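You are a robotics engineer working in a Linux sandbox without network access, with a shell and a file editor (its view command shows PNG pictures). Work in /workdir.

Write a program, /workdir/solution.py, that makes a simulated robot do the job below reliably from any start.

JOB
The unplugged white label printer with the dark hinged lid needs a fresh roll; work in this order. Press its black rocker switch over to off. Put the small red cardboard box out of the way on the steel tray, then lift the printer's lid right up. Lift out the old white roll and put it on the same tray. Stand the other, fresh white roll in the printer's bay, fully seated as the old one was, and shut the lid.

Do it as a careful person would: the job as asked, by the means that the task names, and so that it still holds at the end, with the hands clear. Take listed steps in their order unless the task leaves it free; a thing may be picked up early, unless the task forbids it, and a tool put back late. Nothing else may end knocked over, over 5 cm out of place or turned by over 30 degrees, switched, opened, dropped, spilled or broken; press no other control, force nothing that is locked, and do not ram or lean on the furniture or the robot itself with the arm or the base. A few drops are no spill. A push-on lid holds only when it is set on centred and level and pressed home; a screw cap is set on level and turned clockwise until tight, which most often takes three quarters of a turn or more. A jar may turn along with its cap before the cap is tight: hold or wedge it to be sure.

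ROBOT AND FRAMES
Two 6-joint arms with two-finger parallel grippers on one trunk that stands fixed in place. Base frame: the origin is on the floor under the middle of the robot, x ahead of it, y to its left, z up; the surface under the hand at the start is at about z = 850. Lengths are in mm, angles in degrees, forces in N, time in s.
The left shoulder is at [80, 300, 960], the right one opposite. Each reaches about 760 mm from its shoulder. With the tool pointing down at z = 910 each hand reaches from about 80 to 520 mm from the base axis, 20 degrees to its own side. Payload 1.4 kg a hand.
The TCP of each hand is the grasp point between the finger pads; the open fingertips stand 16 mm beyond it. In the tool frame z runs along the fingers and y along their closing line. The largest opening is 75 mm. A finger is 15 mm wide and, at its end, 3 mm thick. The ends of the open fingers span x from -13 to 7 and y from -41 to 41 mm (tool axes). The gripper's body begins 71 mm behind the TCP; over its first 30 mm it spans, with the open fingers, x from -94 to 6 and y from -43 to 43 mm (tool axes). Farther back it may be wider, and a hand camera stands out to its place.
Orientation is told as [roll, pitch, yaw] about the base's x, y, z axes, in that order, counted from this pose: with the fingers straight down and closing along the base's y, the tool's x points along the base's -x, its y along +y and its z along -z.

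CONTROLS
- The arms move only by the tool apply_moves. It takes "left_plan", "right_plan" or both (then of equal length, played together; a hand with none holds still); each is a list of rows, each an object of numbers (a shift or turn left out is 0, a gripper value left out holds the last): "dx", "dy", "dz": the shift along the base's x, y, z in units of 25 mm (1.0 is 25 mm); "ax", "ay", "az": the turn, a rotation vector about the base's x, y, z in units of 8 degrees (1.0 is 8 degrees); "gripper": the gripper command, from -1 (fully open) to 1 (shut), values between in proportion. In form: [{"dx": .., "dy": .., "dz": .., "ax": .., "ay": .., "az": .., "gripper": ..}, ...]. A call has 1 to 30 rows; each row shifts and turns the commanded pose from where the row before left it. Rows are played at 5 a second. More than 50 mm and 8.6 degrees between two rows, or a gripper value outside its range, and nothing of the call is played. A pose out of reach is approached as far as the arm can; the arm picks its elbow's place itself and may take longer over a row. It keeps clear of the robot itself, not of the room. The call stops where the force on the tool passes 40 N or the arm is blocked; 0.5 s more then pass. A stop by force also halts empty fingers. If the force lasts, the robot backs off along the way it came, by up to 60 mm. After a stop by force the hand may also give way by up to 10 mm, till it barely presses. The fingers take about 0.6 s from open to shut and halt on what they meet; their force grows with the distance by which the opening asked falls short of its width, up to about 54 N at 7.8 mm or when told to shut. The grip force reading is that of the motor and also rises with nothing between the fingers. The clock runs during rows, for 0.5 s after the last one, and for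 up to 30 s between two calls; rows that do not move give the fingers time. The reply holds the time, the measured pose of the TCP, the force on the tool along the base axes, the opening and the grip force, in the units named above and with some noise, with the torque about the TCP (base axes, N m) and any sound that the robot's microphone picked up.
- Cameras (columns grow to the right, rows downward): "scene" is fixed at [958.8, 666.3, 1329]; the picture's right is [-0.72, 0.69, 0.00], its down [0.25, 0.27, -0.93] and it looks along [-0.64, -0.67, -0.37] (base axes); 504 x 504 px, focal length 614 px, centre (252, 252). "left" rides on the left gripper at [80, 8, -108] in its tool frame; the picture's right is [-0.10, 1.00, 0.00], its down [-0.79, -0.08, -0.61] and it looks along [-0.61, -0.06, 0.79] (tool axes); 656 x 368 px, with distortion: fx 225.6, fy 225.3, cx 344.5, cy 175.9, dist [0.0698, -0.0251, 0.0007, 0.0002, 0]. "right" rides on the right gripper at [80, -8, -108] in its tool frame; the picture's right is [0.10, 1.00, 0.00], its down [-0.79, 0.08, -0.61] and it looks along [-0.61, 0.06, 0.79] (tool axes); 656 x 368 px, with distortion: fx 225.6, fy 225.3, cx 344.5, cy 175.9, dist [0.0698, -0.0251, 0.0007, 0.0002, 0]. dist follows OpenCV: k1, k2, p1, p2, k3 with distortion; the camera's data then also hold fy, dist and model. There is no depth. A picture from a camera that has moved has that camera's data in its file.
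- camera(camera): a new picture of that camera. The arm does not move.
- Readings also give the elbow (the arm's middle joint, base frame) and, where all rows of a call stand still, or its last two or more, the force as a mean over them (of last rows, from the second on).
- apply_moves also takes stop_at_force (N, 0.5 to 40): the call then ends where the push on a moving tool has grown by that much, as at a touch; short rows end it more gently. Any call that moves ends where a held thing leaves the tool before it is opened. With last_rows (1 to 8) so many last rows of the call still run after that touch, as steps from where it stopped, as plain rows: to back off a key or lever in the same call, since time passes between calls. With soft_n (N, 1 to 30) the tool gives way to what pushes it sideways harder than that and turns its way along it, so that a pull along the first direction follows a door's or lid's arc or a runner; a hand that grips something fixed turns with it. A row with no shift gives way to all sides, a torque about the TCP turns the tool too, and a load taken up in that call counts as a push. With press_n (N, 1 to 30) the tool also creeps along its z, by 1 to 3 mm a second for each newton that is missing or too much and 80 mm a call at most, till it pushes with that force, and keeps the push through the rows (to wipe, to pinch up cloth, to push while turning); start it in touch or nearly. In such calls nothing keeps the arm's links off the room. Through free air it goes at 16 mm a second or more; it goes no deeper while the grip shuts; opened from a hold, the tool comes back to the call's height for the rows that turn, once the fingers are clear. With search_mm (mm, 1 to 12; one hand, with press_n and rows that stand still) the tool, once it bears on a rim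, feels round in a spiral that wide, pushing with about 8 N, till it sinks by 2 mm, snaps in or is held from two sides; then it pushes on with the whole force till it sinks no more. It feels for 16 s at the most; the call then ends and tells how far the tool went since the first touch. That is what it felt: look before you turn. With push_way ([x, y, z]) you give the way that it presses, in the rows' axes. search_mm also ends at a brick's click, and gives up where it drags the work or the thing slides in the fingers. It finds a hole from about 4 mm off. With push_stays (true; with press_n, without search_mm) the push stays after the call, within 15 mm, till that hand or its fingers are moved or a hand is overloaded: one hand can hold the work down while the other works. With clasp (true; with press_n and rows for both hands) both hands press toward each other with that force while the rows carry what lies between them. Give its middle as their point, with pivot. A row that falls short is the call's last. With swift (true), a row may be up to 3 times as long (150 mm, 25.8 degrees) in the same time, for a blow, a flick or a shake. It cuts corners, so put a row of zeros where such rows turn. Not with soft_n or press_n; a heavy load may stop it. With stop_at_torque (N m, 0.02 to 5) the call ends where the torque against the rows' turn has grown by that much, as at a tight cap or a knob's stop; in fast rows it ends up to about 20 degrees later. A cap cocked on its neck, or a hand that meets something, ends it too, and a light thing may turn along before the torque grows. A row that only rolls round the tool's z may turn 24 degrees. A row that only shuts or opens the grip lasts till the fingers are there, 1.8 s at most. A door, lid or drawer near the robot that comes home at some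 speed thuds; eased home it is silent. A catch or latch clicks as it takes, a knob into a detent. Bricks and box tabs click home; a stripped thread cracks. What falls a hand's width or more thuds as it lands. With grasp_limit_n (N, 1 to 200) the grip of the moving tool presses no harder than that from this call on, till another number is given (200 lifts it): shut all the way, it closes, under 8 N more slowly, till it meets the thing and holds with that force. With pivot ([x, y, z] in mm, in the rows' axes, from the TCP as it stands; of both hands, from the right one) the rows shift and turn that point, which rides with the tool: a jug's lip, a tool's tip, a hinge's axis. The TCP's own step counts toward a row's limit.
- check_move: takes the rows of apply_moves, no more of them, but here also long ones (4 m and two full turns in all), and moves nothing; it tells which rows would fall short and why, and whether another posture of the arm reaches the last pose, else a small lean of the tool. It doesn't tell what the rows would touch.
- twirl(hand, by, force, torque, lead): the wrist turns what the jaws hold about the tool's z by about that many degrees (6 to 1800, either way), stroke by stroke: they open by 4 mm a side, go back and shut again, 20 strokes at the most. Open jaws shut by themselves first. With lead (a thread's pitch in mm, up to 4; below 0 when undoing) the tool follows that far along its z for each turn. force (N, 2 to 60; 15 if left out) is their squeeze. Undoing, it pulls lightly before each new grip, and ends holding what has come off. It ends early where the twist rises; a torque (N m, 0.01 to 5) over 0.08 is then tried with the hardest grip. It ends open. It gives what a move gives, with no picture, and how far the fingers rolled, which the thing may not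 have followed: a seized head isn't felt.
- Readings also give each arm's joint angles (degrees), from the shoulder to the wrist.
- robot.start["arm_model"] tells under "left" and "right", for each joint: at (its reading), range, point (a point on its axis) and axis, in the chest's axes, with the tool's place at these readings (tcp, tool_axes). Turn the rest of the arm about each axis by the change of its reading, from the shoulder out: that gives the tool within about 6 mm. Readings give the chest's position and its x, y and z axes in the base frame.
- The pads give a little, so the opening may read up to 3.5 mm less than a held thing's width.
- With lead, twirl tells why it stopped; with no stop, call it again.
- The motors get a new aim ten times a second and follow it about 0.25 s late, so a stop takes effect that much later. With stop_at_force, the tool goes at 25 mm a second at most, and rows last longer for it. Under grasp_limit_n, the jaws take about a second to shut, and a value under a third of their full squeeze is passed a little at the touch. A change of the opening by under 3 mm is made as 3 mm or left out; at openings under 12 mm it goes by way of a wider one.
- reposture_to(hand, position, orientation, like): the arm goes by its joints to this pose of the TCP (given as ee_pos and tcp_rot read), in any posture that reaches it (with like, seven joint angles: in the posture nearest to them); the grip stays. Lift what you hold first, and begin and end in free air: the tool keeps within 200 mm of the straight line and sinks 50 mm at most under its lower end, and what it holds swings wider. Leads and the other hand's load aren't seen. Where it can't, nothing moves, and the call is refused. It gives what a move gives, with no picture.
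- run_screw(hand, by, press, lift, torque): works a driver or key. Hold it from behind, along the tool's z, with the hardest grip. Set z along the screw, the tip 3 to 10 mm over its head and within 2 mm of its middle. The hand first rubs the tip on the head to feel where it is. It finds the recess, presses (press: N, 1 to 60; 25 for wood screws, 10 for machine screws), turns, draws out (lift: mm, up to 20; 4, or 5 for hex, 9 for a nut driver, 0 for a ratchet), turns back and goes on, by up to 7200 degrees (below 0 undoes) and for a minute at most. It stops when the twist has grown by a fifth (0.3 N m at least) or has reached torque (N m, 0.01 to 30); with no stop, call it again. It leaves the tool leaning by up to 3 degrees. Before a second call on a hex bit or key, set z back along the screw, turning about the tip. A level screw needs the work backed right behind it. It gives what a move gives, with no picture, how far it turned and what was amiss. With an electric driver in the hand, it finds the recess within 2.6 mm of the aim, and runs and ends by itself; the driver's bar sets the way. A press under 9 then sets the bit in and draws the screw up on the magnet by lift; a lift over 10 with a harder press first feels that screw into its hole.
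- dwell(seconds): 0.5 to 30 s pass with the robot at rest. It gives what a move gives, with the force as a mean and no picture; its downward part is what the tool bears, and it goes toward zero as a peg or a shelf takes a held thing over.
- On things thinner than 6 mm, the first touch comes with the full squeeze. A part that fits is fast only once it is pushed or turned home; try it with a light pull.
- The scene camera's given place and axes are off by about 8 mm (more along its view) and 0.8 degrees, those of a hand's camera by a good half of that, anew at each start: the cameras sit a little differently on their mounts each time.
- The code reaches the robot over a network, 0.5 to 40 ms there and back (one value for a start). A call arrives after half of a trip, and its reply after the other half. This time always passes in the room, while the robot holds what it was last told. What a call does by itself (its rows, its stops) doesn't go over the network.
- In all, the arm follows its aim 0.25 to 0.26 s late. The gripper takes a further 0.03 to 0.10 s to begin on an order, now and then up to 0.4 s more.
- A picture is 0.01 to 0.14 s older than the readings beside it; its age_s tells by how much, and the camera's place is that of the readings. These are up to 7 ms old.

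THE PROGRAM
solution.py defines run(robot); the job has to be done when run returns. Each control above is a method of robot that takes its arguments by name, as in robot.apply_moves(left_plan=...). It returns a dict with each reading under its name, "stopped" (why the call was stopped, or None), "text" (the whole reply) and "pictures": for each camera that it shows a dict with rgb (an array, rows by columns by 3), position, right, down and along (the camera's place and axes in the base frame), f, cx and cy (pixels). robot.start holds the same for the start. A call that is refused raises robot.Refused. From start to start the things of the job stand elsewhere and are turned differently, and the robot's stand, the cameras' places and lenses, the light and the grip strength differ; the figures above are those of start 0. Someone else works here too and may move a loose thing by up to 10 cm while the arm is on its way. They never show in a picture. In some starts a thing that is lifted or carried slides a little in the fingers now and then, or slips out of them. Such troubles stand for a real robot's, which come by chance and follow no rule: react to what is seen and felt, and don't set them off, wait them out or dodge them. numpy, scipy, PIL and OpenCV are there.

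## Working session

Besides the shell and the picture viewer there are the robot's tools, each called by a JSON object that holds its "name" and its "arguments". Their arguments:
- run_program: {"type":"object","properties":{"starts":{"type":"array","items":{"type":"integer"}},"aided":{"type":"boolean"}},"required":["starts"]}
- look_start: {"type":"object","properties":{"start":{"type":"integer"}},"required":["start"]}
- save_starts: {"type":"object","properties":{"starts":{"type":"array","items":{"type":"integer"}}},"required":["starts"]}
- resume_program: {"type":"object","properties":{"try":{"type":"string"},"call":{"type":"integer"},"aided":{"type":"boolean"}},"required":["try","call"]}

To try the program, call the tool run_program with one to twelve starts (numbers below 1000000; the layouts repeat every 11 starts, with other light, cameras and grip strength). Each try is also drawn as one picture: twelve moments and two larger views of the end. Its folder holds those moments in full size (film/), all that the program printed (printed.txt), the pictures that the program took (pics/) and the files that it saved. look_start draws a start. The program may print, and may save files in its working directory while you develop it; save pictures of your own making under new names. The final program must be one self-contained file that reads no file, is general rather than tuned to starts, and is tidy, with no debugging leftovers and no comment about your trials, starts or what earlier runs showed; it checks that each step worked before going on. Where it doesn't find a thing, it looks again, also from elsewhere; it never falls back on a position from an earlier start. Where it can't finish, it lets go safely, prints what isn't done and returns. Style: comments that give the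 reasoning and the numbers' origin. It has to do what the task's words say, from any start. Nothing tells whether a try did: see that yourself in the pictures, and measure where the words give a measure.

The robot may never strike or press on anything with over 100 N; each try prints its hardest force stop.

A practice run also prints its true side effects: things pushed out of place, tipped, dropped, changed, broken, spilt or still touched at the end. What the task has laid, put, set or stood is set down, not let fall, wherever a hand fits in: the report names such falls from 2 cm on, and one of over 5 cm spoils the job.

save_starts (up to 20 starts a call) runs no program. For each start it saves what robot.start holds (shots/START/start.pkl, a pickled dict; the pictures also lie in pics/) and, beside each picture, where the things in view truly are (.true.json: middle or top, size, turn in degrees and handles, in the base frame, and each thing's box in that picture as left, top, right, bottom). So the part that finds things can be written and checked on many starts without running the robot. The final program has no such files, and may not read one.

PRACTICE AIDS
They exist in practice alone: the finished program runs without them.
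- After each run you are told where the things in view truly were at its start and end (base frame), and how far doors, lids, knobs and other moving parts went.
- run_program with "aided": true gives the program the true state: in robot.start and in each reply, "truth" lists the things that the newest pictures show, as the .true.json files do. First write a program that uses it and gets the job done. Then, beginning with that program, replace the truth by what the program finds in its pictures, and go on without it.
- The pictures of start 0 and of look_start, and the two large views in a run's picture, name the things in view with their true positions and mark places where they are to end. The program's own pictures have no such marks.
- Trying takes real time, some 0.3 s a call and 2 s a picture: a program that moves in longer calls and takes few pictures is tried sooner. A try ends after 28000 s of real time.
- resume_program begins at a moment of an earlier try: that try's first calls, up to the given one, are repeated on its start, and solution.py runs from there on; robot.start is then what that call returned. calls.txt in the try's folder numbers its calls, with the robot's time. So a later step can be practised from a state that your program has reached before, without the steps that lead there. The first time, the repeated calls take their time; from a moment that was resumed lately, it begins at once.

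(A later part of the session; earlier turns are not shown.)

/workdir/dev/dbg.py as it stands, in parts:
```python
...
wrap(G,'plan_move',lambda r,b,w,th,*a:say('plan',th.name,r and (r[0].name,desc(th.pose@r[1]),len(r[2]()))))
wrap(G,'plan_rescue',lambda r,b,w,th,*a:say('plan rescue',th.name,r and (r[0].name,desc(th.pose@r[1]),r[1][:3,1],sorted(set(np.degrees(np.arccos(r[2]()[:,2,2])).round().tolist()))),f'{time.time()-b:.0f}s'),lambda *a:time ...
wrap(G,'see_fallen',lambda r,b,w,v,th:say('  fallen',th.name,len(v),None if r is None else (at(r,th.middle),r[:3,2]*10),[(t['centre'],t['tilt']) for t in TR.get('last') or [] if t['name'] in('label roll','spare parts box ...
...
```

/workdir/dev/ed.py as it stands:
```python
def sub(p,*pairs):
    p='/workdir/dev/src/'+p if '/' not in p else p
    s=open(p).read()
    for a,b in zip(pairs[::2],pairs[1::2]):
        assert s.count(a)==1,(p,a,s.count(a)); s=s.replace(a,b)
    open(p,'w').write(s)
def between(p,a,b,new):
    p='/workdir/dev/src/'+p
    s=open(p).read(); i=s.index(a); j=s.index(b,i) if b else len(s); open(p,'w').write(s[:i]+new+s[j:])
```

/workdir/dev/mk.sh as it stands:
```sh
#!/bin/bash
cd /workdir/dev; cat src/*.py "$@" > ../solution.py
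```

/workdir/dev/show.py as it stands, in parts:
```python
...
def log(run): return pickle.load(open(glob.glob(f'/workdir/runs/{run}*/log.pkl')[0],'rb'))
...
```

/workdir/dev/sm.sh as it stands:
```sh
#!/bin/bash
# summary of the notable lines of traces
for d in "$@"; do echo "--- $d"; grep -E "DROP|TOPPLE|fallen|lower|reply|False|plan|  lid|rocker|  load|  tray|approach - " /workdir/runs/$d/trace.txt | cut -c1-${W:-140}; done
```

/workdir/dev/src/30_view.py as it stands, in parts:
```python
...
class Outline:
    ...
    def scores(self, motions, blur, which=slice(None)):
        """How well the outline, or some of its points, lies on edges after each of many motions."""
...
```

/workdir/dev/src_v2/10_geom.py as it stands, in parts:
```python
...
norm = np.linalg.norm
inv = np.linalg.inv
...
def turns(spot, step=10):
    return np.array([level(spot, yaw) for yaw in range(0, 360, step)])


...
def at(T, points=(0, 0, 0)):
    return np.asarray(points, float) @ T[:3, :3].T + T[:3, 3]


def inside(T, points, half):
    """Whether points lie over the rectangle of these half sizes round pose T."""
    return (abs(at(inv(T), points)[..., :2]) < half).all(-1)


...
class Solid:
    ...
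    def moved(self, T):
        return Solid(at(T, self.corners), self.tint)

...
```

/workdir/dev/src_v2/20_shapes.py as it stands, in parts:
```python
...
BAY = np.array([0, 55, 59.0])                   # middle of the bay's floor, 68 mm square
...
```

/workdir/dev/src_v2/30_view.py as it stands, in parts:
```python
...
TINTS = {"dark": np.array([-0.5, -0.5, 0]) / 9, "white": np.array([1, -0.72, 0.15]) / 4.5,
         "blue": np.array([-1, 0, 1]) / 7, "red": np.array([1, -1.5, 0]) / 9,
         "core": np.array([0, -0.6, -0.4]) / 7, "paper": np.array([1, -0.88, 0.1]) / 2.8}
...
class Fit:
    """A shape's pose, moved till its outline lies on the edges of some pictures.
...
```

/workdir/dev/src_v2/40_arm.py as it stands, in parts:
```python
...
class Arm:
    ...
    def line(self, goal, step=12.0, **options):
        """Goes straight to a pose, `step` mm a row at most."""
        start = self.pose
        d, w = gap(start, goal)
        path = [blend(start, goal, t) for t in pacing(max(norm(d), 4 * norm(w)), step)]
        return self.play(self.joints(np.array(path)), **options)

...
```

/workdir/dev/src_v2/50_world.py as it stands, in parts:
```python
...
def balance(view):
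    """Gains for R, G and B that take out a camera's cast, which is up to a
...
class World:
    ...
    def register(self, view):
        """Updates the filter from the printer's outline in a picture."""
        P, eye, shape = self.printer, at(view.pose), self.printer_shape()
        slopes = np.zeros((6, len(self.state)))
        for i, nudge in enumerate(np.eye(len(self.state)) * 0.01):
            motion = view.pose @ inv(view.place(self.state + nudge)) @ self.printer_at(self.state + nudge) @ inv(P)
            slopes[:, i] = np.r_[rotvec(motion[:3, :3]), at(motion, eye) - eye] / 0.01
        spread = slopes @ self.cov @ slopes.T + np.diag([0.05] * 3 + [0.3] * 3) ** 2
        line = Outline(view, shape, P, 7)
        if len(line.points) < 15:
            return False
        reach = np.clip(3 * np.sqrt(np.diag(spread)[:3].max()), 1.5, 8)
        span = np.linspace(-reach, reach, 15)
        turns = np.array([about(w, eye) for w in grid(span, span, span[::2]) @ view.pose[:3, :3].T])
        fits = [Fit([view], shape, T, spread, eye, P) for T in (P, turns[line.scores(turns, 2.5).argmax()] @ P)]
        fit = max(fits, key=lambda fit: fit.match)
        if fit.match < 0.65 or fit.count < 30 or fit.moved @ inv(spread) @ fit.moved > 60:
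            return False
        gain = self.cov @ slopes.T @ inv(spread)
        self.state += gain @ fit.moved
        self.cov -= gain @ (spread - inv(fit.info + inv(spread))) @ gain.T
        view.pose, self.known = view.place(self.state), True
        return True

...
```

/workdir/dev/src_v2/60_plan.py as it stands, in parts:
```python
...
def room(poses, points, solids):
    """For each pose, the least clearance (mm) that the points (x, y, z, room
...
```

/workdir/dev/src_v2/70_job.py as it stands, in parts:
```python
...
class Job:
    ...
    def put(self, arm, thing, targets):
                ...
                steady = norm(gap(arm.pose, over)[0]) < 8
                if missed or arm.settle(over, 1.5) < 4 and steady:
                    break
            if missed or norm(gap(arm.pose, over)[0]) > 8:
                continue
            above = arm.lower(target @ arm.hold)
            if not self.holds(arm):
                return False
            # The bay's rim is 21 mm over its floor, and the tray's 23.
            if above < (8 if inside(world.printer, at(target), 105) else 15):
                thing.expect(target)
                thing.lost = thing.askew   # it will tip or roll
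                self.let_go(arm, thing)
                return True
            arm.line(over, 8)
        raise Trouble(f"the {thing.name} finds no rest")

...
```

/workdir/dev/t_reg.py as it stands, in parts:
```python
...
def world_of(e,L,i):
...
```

View /tmp/v.png

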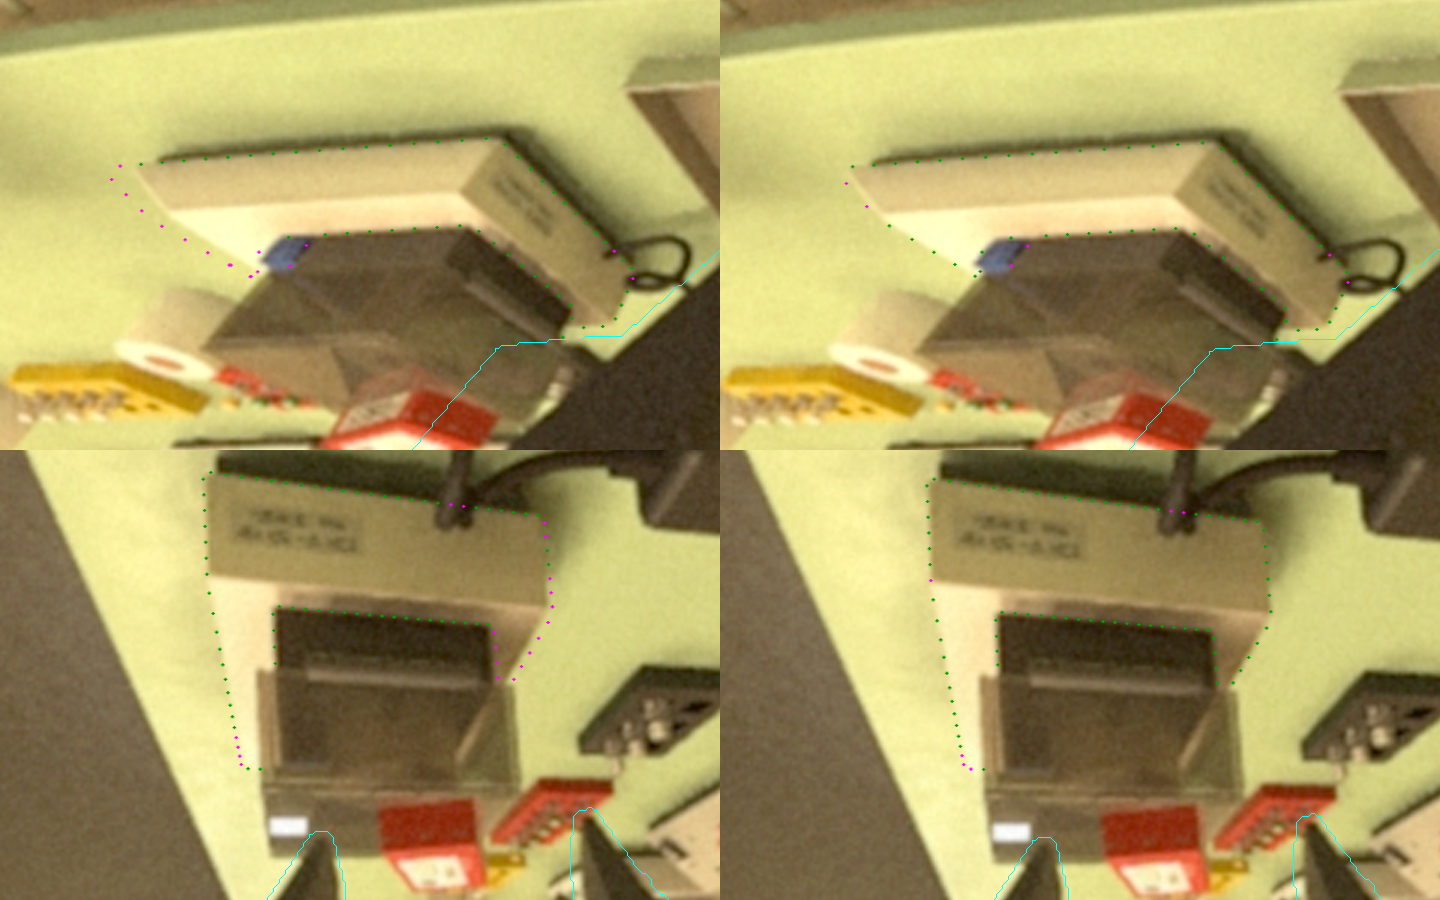

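```bash
cd /workdir/dev; python - <<'E'
from ed import *
sub('50_world.py',
'''        fits = [Fit([view], shape, T, spread, eye, P) for T in (P, turns[line.scores(turns, 2.5).argmax()] @ P)]
        fit = max(fits, key=lambda fit: fit.match)
''','''        # The filter can be too sure of itself, so a fit that is free to go three times as far also has its chance.
        fits = [(Fit([view], shape, T, scale * spread, eye, P), scale)
                for T in (P, turns[line.scores(turns, 2.5).argmax()] @ P) for scale in SCALES]
        fit, scale = max(fits, key=lambda pair: pair[0].match - COST * pair[1]); self.last=(fit,scale,spread)
''','inv(fit.info + inv(spread))','inv(fit.info + inv(scale * spread))')
E
cat > t_reg4.py <<'E'
import lib
from t_reg import *
from multiprocessing import Pool
base=TINTS['white'].copy()
VAR={'one':(base[:1],(1,),0),'two':(base,(1,),0),'loose':(base,(1,9),.01),'loose5':(base,(1,9),.006)}
def job(run):
    L=pickle.load(open(f'/workdir/runs/{run}/log.pkl','rb')); out=[]; gains={}; S={}
    for i,e in enumerate(L[:34]):
        if i==0: continue
        row=[]
        for k,(m,lib.SCALES,lib.COST) in VAR.items():
            TINTS['white']=m
            if k in S: e=dict(e,pre=dict(e['pre'],state=S[k][0],cov=S[k][1]))
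            W,v=world_of(e,L,i)
            if run<'016':
                if e['hand'] not in gains: p=v.pose; v.pose=e['pose']; o=v.others; v.others=[]; gains[e['hand']]=balance(v); v.others=o; v.pose=p
                v.rgb*=gains[e['hand']]
            W.last=None; before=inv(W.printer)@v.pose; ok=W.register(v); S[k]=W.state,W.cov
            if W.last is None: row.append([np.nan]*5); continue
            f,sc,spread=W.last
            tip=(-40,0,120)
            row.append((f.match,ok,f.moved@inv(spread)@f.moved if f.count else 0,norm(at(inv(W.printer)@v.pose,(0,0,135))-at(before,(0,0,135))),sc>1))
        out.append((run,e['name'],row))
    return out
if __name__=='__main__':
    runs=[os.path.basename(os.path.dirname(p)) for p in sorted(glob.glob('/workdir/runs/01[458]*/log.pkl'))]
    out=sum(Pool(2).map(job,runs,1),[]); pickle.dump(out,open('reg4.pkl','wb'))
    A=np.array([r for *_,r in out],float); np.set_printoptions(precision=2); A=A[np.isfinite(A).all((1,2))]
    print(len(A),list(VAR)); print('match',A[...,0].mean(0),'p10',np.percentile(A[...,0],10,0),'ok',A[...,1].mean(0),'d2',A[...,2].mean(0),'move',A[...,3].mean(0),np.percentile(A[...,3],90,0),'loose',A[...,4].mean(0))
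    for (run,n,r) in out:
        r=np.array(r,float)
        if run=='018_start9' and int(n.split()[0])<10 or (r[2,4]==1 and r[2,1]==1): print(run,n,r[:,0],r[:,2],r[:,3],r[:,4])
E
time python t_reg4.py
```

```text
617 ['one', 'two', 'loose', 'loose5']
match [0.86 0.89 0.89 0.9 ] p10 [0.71 0.76 0.77 0.77] ok [0.94 0.96 0.97 0.97] d2 [1.2  1.2  1.31 1.42] move [2.55 2.62 2.71 2.72] [4.86 5.5  5.96 5.75] loose [0.   0.   0.04 0.07]
014_start1234 2 left lookouts [0.48 0.81 0.9  0.9 ] [11.15  0.78  3.61  3.61] [ 0.    5.84 12.16 12.16] [0. 0. 1. 1.]
014_start1234 12 right put [0.5  0.65 0.77 0.74] [ 2.08  2.61 13.74  6.48] [0.   0.   6.64 4.21] [0. 0. 1. 1.]
014_start21 9 left lookouts [0.75 0.81 0.9  0.88] [0.23 0.16 1.76 0.14] [1.26 0.8  3.39 0.87] [0. 0. 1. 0.]
014_start21 14 right approach [0.76 0.77 0.86 0.86] [1.66 1.64 5.71 6.03] [2.57 2.57 2.6  2.61] [0. 0. 1. 1.]
014_start5678 8 right approach [0.82 0.84 0.92 0.92] [0.28 0.31 3.85 3.85] [0.61 0.64 1.77 1.77] [0. 0. 1. 1.]
015_start100 2 left lookouts [0.84 0.8  0.93 0.93] [1.03 1.12 4.2  4.2 ] [ 4.69  4.62 12.06 12.06] [0. 0. 1. 1.]
015_start100 16 left swing_lid [0.62 0.62 0.69 0.69] [0.87 0.57 4.41 4.41] [0.   0.   2.41 2.41] [0. 0. 1. 1.]
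015_start22 2 left lookouts [0.81 0.82 0.91 0.91] [1.15 1.23 2.59 2.59] [ 6.71  7.24 13.94 13.94] [0. 0. 1. 1.]
015_start23 2 left lookouts [0.82 0.8  0.93 0.93] [1.06 1.13 4.18 4.18] [ 5.05  4.76 10.66 10.66] [0. 0. 1. 1.]
015_start23 27 right approach [0.74 0.79 0.87 0.87] [0.06 0.1  4.68 5.18] [0.27 0.32 2.76 2.94] [0. 0. 1. 1.]
015_start23 30 right put [0.83 0.85 0.93 0.93] [1.03 1.1  4.99 4.58] [1.72 1.63 1.65 1.43] [0. 0. 1. 1.]
015_start31 2 left lookouts [0.74 0.78 0.97 0.97] [1.93 1.93 8.16 8.16] [10.01 11.55  7.88  7.88] [0. 0. 1. 1.]
015_start31 11 left approach [0.64 0.74 0.89 0.89] [0.43 1.17 1.46 1.46] [0.  0.  2.5 2.5] [0. 0. 1. 1.]
015_start59 2 left lookouts [0.52 0.81 0.93 0.93] [9.97 1.42 2.72 2.72] [0.   4.01 7.95 7.95] [0. 0. 1. 1.]
015_start67 2 left lookouts [0.77 0.73 0.93 0.93] [1.17 1.1  8.74 8.74] [ 7.37  7.41 17.09 17.09] [0. 0. 1. 1.]
015_start67 10 right approach [0.78 0.83 0.93 0.93] [0.56 0.58 4.35 4.35] [1.07 1.04 3.1  3.1 ] [0. 0. 1. 1.]
015_start67 29 right put [0.84 0.85 0.97 0.97] [1.18 1.47 5.51 5.51] [2.01 2.11 3.03 3.03] [0. 0. 1. 1.]
015_start777 30 right put [0.87 0.88 0.96 0.96] [0.74 0.89 3.67 3.67] [0.49 0.62 0.9  0.9 ] [0. 0. 1. 1.]
018_start0 4 left approach [0.8  0.82 0.96 0.95] [2.09 2.28 7.94 4.98] [ 5.54  5.68 10.99  5.37] [0. 0. 1. 1.]
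018_start2 2 left lookouts [0.83 0.86 0.95 0.95] [1.34 1.36 1.85 1.85] [13.09 12.69 10.8  10.8 ] [0. 0. 1. 1.]
018_start6 5 left approach [0.86 0.85 0.93 0.84] [6.09 5.76 8.34 2.98] [8.16 8.74 8.49 4.09] [0. 0. 1. 0.]
018_start7 2 left lookouts [0.76 0.79 0.87 0.87] [7.21 7.37 8.85 8.85] [ 9.43  9.75 12.92 12.92] [0. 0. 1. 1.]
018_start9 1 scene lookouts [0.97 0.97 0.97 0.97] [2.25 2.31 2.31 2.31] [24.37 25.2  25.2  25.2 ] [0. 0. 0. 0.]
018_start9 2 left lookouts [0.66 0.75 0.91 0.91] [1.71 1.7  6.5  6.5 ] [ 9.58 10.04  5.84  5.84] [0. 0. 1. 1.]
018_start9 3 right lookouts [0.97 0.98 0.98 0.98] [0.02 0.02 0.06 0.06] [0.35 0.34 0.84 0.84] [0. 0. 0. 0.]
018_start9 4 scene lookouts [0.97 0.97 0.97 0.97] [0.25 0.26 0.26 0.26] [0.7  0.69 0.59 0.59] [0. 0. 0. 0.]
018_start9 5 left approach [0.65 0.8  0.93 0.93] [ 9.65 11.23  5.11  5.11] [16.94 17.72 14.44 14.44] [0. 0. 0. 0.]
018_start9 6 left approach [nan nan nan nan] [nan nan nan nan] [nan nan nan nan] [nan nan nan nan]
018_start9 7 left approach [nan nan nan nan] [nan nan nan nan] [nan nan nan nan] [nan nan nan nan]
018_start9 8 left approach [nan nan nan nan] [nan nan nan nan] [nan nan nan nan] [nan nan nan nan]
018_start9 9 left put [0.61 0.81 0.79 0.79] [0.91 3.41 1.29 1.29] [0.   3.17 1.82 1.82] [0. 0. 0. 0.]
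real	5m17.856s
user	10m16.029s
sys	0m3.758s
```

```bash
cd /workdir/dev; python - <<'E'
from ed import *
sub('50_world.py','for scale in SCALES]','for scale in (1, 9)]','COST * pair[1]); self.last=(fit,scale,spread)','0.01 * pair[1])')
sub('70_job.py','''            # The bay's rim is 21 mm over its floor, and the tray's 23.
            if above < (8 if inside(world.printer, at(target), 105) else 15):
''','''            # A roll that is caught on the bay's rim stays up to 21 mm high; elsewhere there is more room.
            if above < (8 if norm(at(target) - at(world.printer, BAY)) < 30 else 17):
''')
E
W=210 ./sm.sh 018_start6 018_start2 | grep -v -E "reply|  lid"
```

```text
--- 018_start6
[7]   tray 1.14 [552. 212. 850.] 90
[9] plan red box ('left', '[573.3  -8.3 993.8] h-46 t50 r0', 432)
[14] look 6 left approach - [0. 0. 0.] P [561.6 -88.2   0.3] red box [574.9 -18.8 973.9] -46
[22]   load 1.0 42 [ 0.8 -0.4 -0.5] [-0.3  2.9  0.3]
[27]   tray 1.23 [544. 208. 850.] 87
[30]   load 1.0 42 [ 0.2 -0.1 -0. ] [-0.1  0.1  0. ]
[41] lower left -0.2 [ 1.9 -0.3  0.5] [-3.   0.7 -0.6]
[69] plan old roll ('right', '[563.7 -34.3 951.5] h27 t50 r0', 216)
[88] TOPPLE old roll
[89] == put False
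[95]   fallen old roll 3 (array([555.8, -39.3, 937.1]), array([-10. ,  -0.1,  -0.4])) [([624.0, 202.0, 861.0], 0), ([558.0, -42.0, 936.0], 90), ([586.0, -273.0, 873.0], 0)] 10s
[95] plan rescue old roll ('left', '[550.6 -39.4 946.1] h0 t60 r0', array([0., 1., 0.]), [0.0, nan, nan, nan, nan, nan, nan, nan, nan, nan, nan, nan, nan, nan, nan, nan, nan, nan, nan]) 0s
[116]   load 0.51 42 [-0.1 -0.  -0.2] [ 0.4  0.1 -0. ]
[121]   tray 1.02 [556. 208. 850.] 90
[124]   load 0.53 43 [-0.  -0.4 -0.1] [-0.1 -0.  -0. ]
[132] lower left -0.5 [ 1.3 -1.6  0.9] [ 3.  -0.3 -0.1]
[146] plan fresh roll ('right', '[ 583.7 -272.7  890.9] h5 t46 r-0', 72)
[151] == approach False
[151] == pick False
[151] plan fresh roll ('right', '[ 638.3 -278.5  891.7] h0 t46 r0', 72)
[165] DROP fresh roll [ 625.2 -216.4  960.6]
[166] == put False
[171]   fallen fresh roll 3 (array([ 628.6, -236.5,  873.8]), array([ 0.,  0., 10.])) [([621.0, 204.0, 861.0], 0), ([514.0, 203.0, 875.0], 0), ([628.0, -237.0, 873.0], 0)] 10s
[171] plan fresh roll ('right', '[ 624.3 -237.1  892. ] h8 t46 r-0', 72)
[187]   load 0.79 60 [-0.7 -0.   1.7] [ 0.6 -1.1  0. ]
[196] lower right 1.1 [3.5 0.4 1.1] [ 0.6  0.7 -0.6]
[203] look 55 right approach - [0. 0. 0.] P [569.  -88.    0.2]
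[205] look 56 right approach - [0. 0. 0.] P [569.  -88.    0.2]
--- 018_start2
[7]   tray 1.11 [476. 160. 850.] 0
[7] plan red box ('right', '[506.9 -90.2 994.7] h19 t34 r-0', 432)
[25]   load 1.0 49 [ 0.3  0.2 -0.4] [ 0.8 -0.7 -0.1]
[34] lower right 2.4 [2.4 3.7 3.4] [-1.8 -1.4 -0.6]
[57] plan old roll ('right', '[518.8 -93.2 951.3] h25 t50 r0', 216)
[71] DROP old roll [410.9 -84.7 987.4]
[72] == put False
[77]   fallen old roll 3 (array([432.6, -83. , 874. ]), array([ 0., -0., 10.])) [([471.0, 91.0, 861.0], 0), ([425.0, -83.0, 873.0], 0), ([593.0, -299.0, 873.0], 0)] 16s
[77] plan old roll ('left', '[429.1 -82.1 892.9] h-15 t38 r0', 216)
[95]   load 0.78 59 [-0.2  0.   0.3] [ 0.2 -0.3 -0. ]
[103] lower left 1.2 [ 5.  -0.8  1.4] [-0.7  0.3 -0.4]
[109] plan fresh roll ('right', '[ 600.3 -300.6  891.1] h0 t38 r-0', 72)
[125] DROP fresh roll [ 574.  -214.4  987.7]
[126] == put False
[131]   fallen fresh roll 3 (array([ 610.1, -295. ,  877.1]), array([ 4. , -9.2, -0.2])) [([471.0, 91.0, 861.0], 0), ([435.0, 206.0, 875.0], 0), ([597.0, -292.0, 877.0], 90)] 10s
[131] plan rescue fresh roll ('right', '[ 601.1 -289.2  887.6] h46 t32 r110', array([ 0.5, -0.9, -0. ]), [28.0]) 7s
[145]   load 0.48 8 [ 6.1 -7.6 12.3] [ -9.1 -13.7  -4. ]
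[153] lower right 2.6 [ 5.1 -3.   3.8] [0.1 0.3 0.5]
[161]   fallen fresh roll 3 (array([ 458.9, -468.5,  872.3]), array([-0.,  0., 10.])) [([471.0, 91.0, 861.0], 0), ([435.0, 206.0, 875.0], 0), ([448.0, -464.0, 873.0], 0)] 13s
[161] plan fresh roll ('right', '[ 455.5 -467.1  891.1] h-23 t38 r0', 72)
[166] look 41 right approach - [0. 0. 0.] P [ 531.5 -141.4   -0.1] fresh roll [ 458.7 -469.2  850. ]
[169] look 42 right approach - [0. 0. 0.] P [ 531.5 -141.4   -0.1] fresh roll [ 458.8 -468.3  851.3]
[177]   load 0.8 64 [-0.4  0.1  0.3] [ 0.5 -0.7 -0. ]
[184] lower right 1.5 [2.9 1.7 1.7] [-3.1 -2.1 -2.2]
[191] look 46 right approach - [0. 0. 0.] P [ 531.5 -141.4   -0.1] fresh roll [539.  -87.8 909.4]
[193] look 47 right approach - [0. 0. 0.] P [ 531.5 -141.4   -0.1] fresh roll [538.2 -86.8 910. ]
```

```bash
cd /workdir/dev; sed -i 's/np.arccos(r\[2\]()\[:,2,2\])/np.arccos(r[2]()[:,2,2].clip(-1,1))/' dbg.py; ./mk.sh dbg.py
```

```text
(no output)
```

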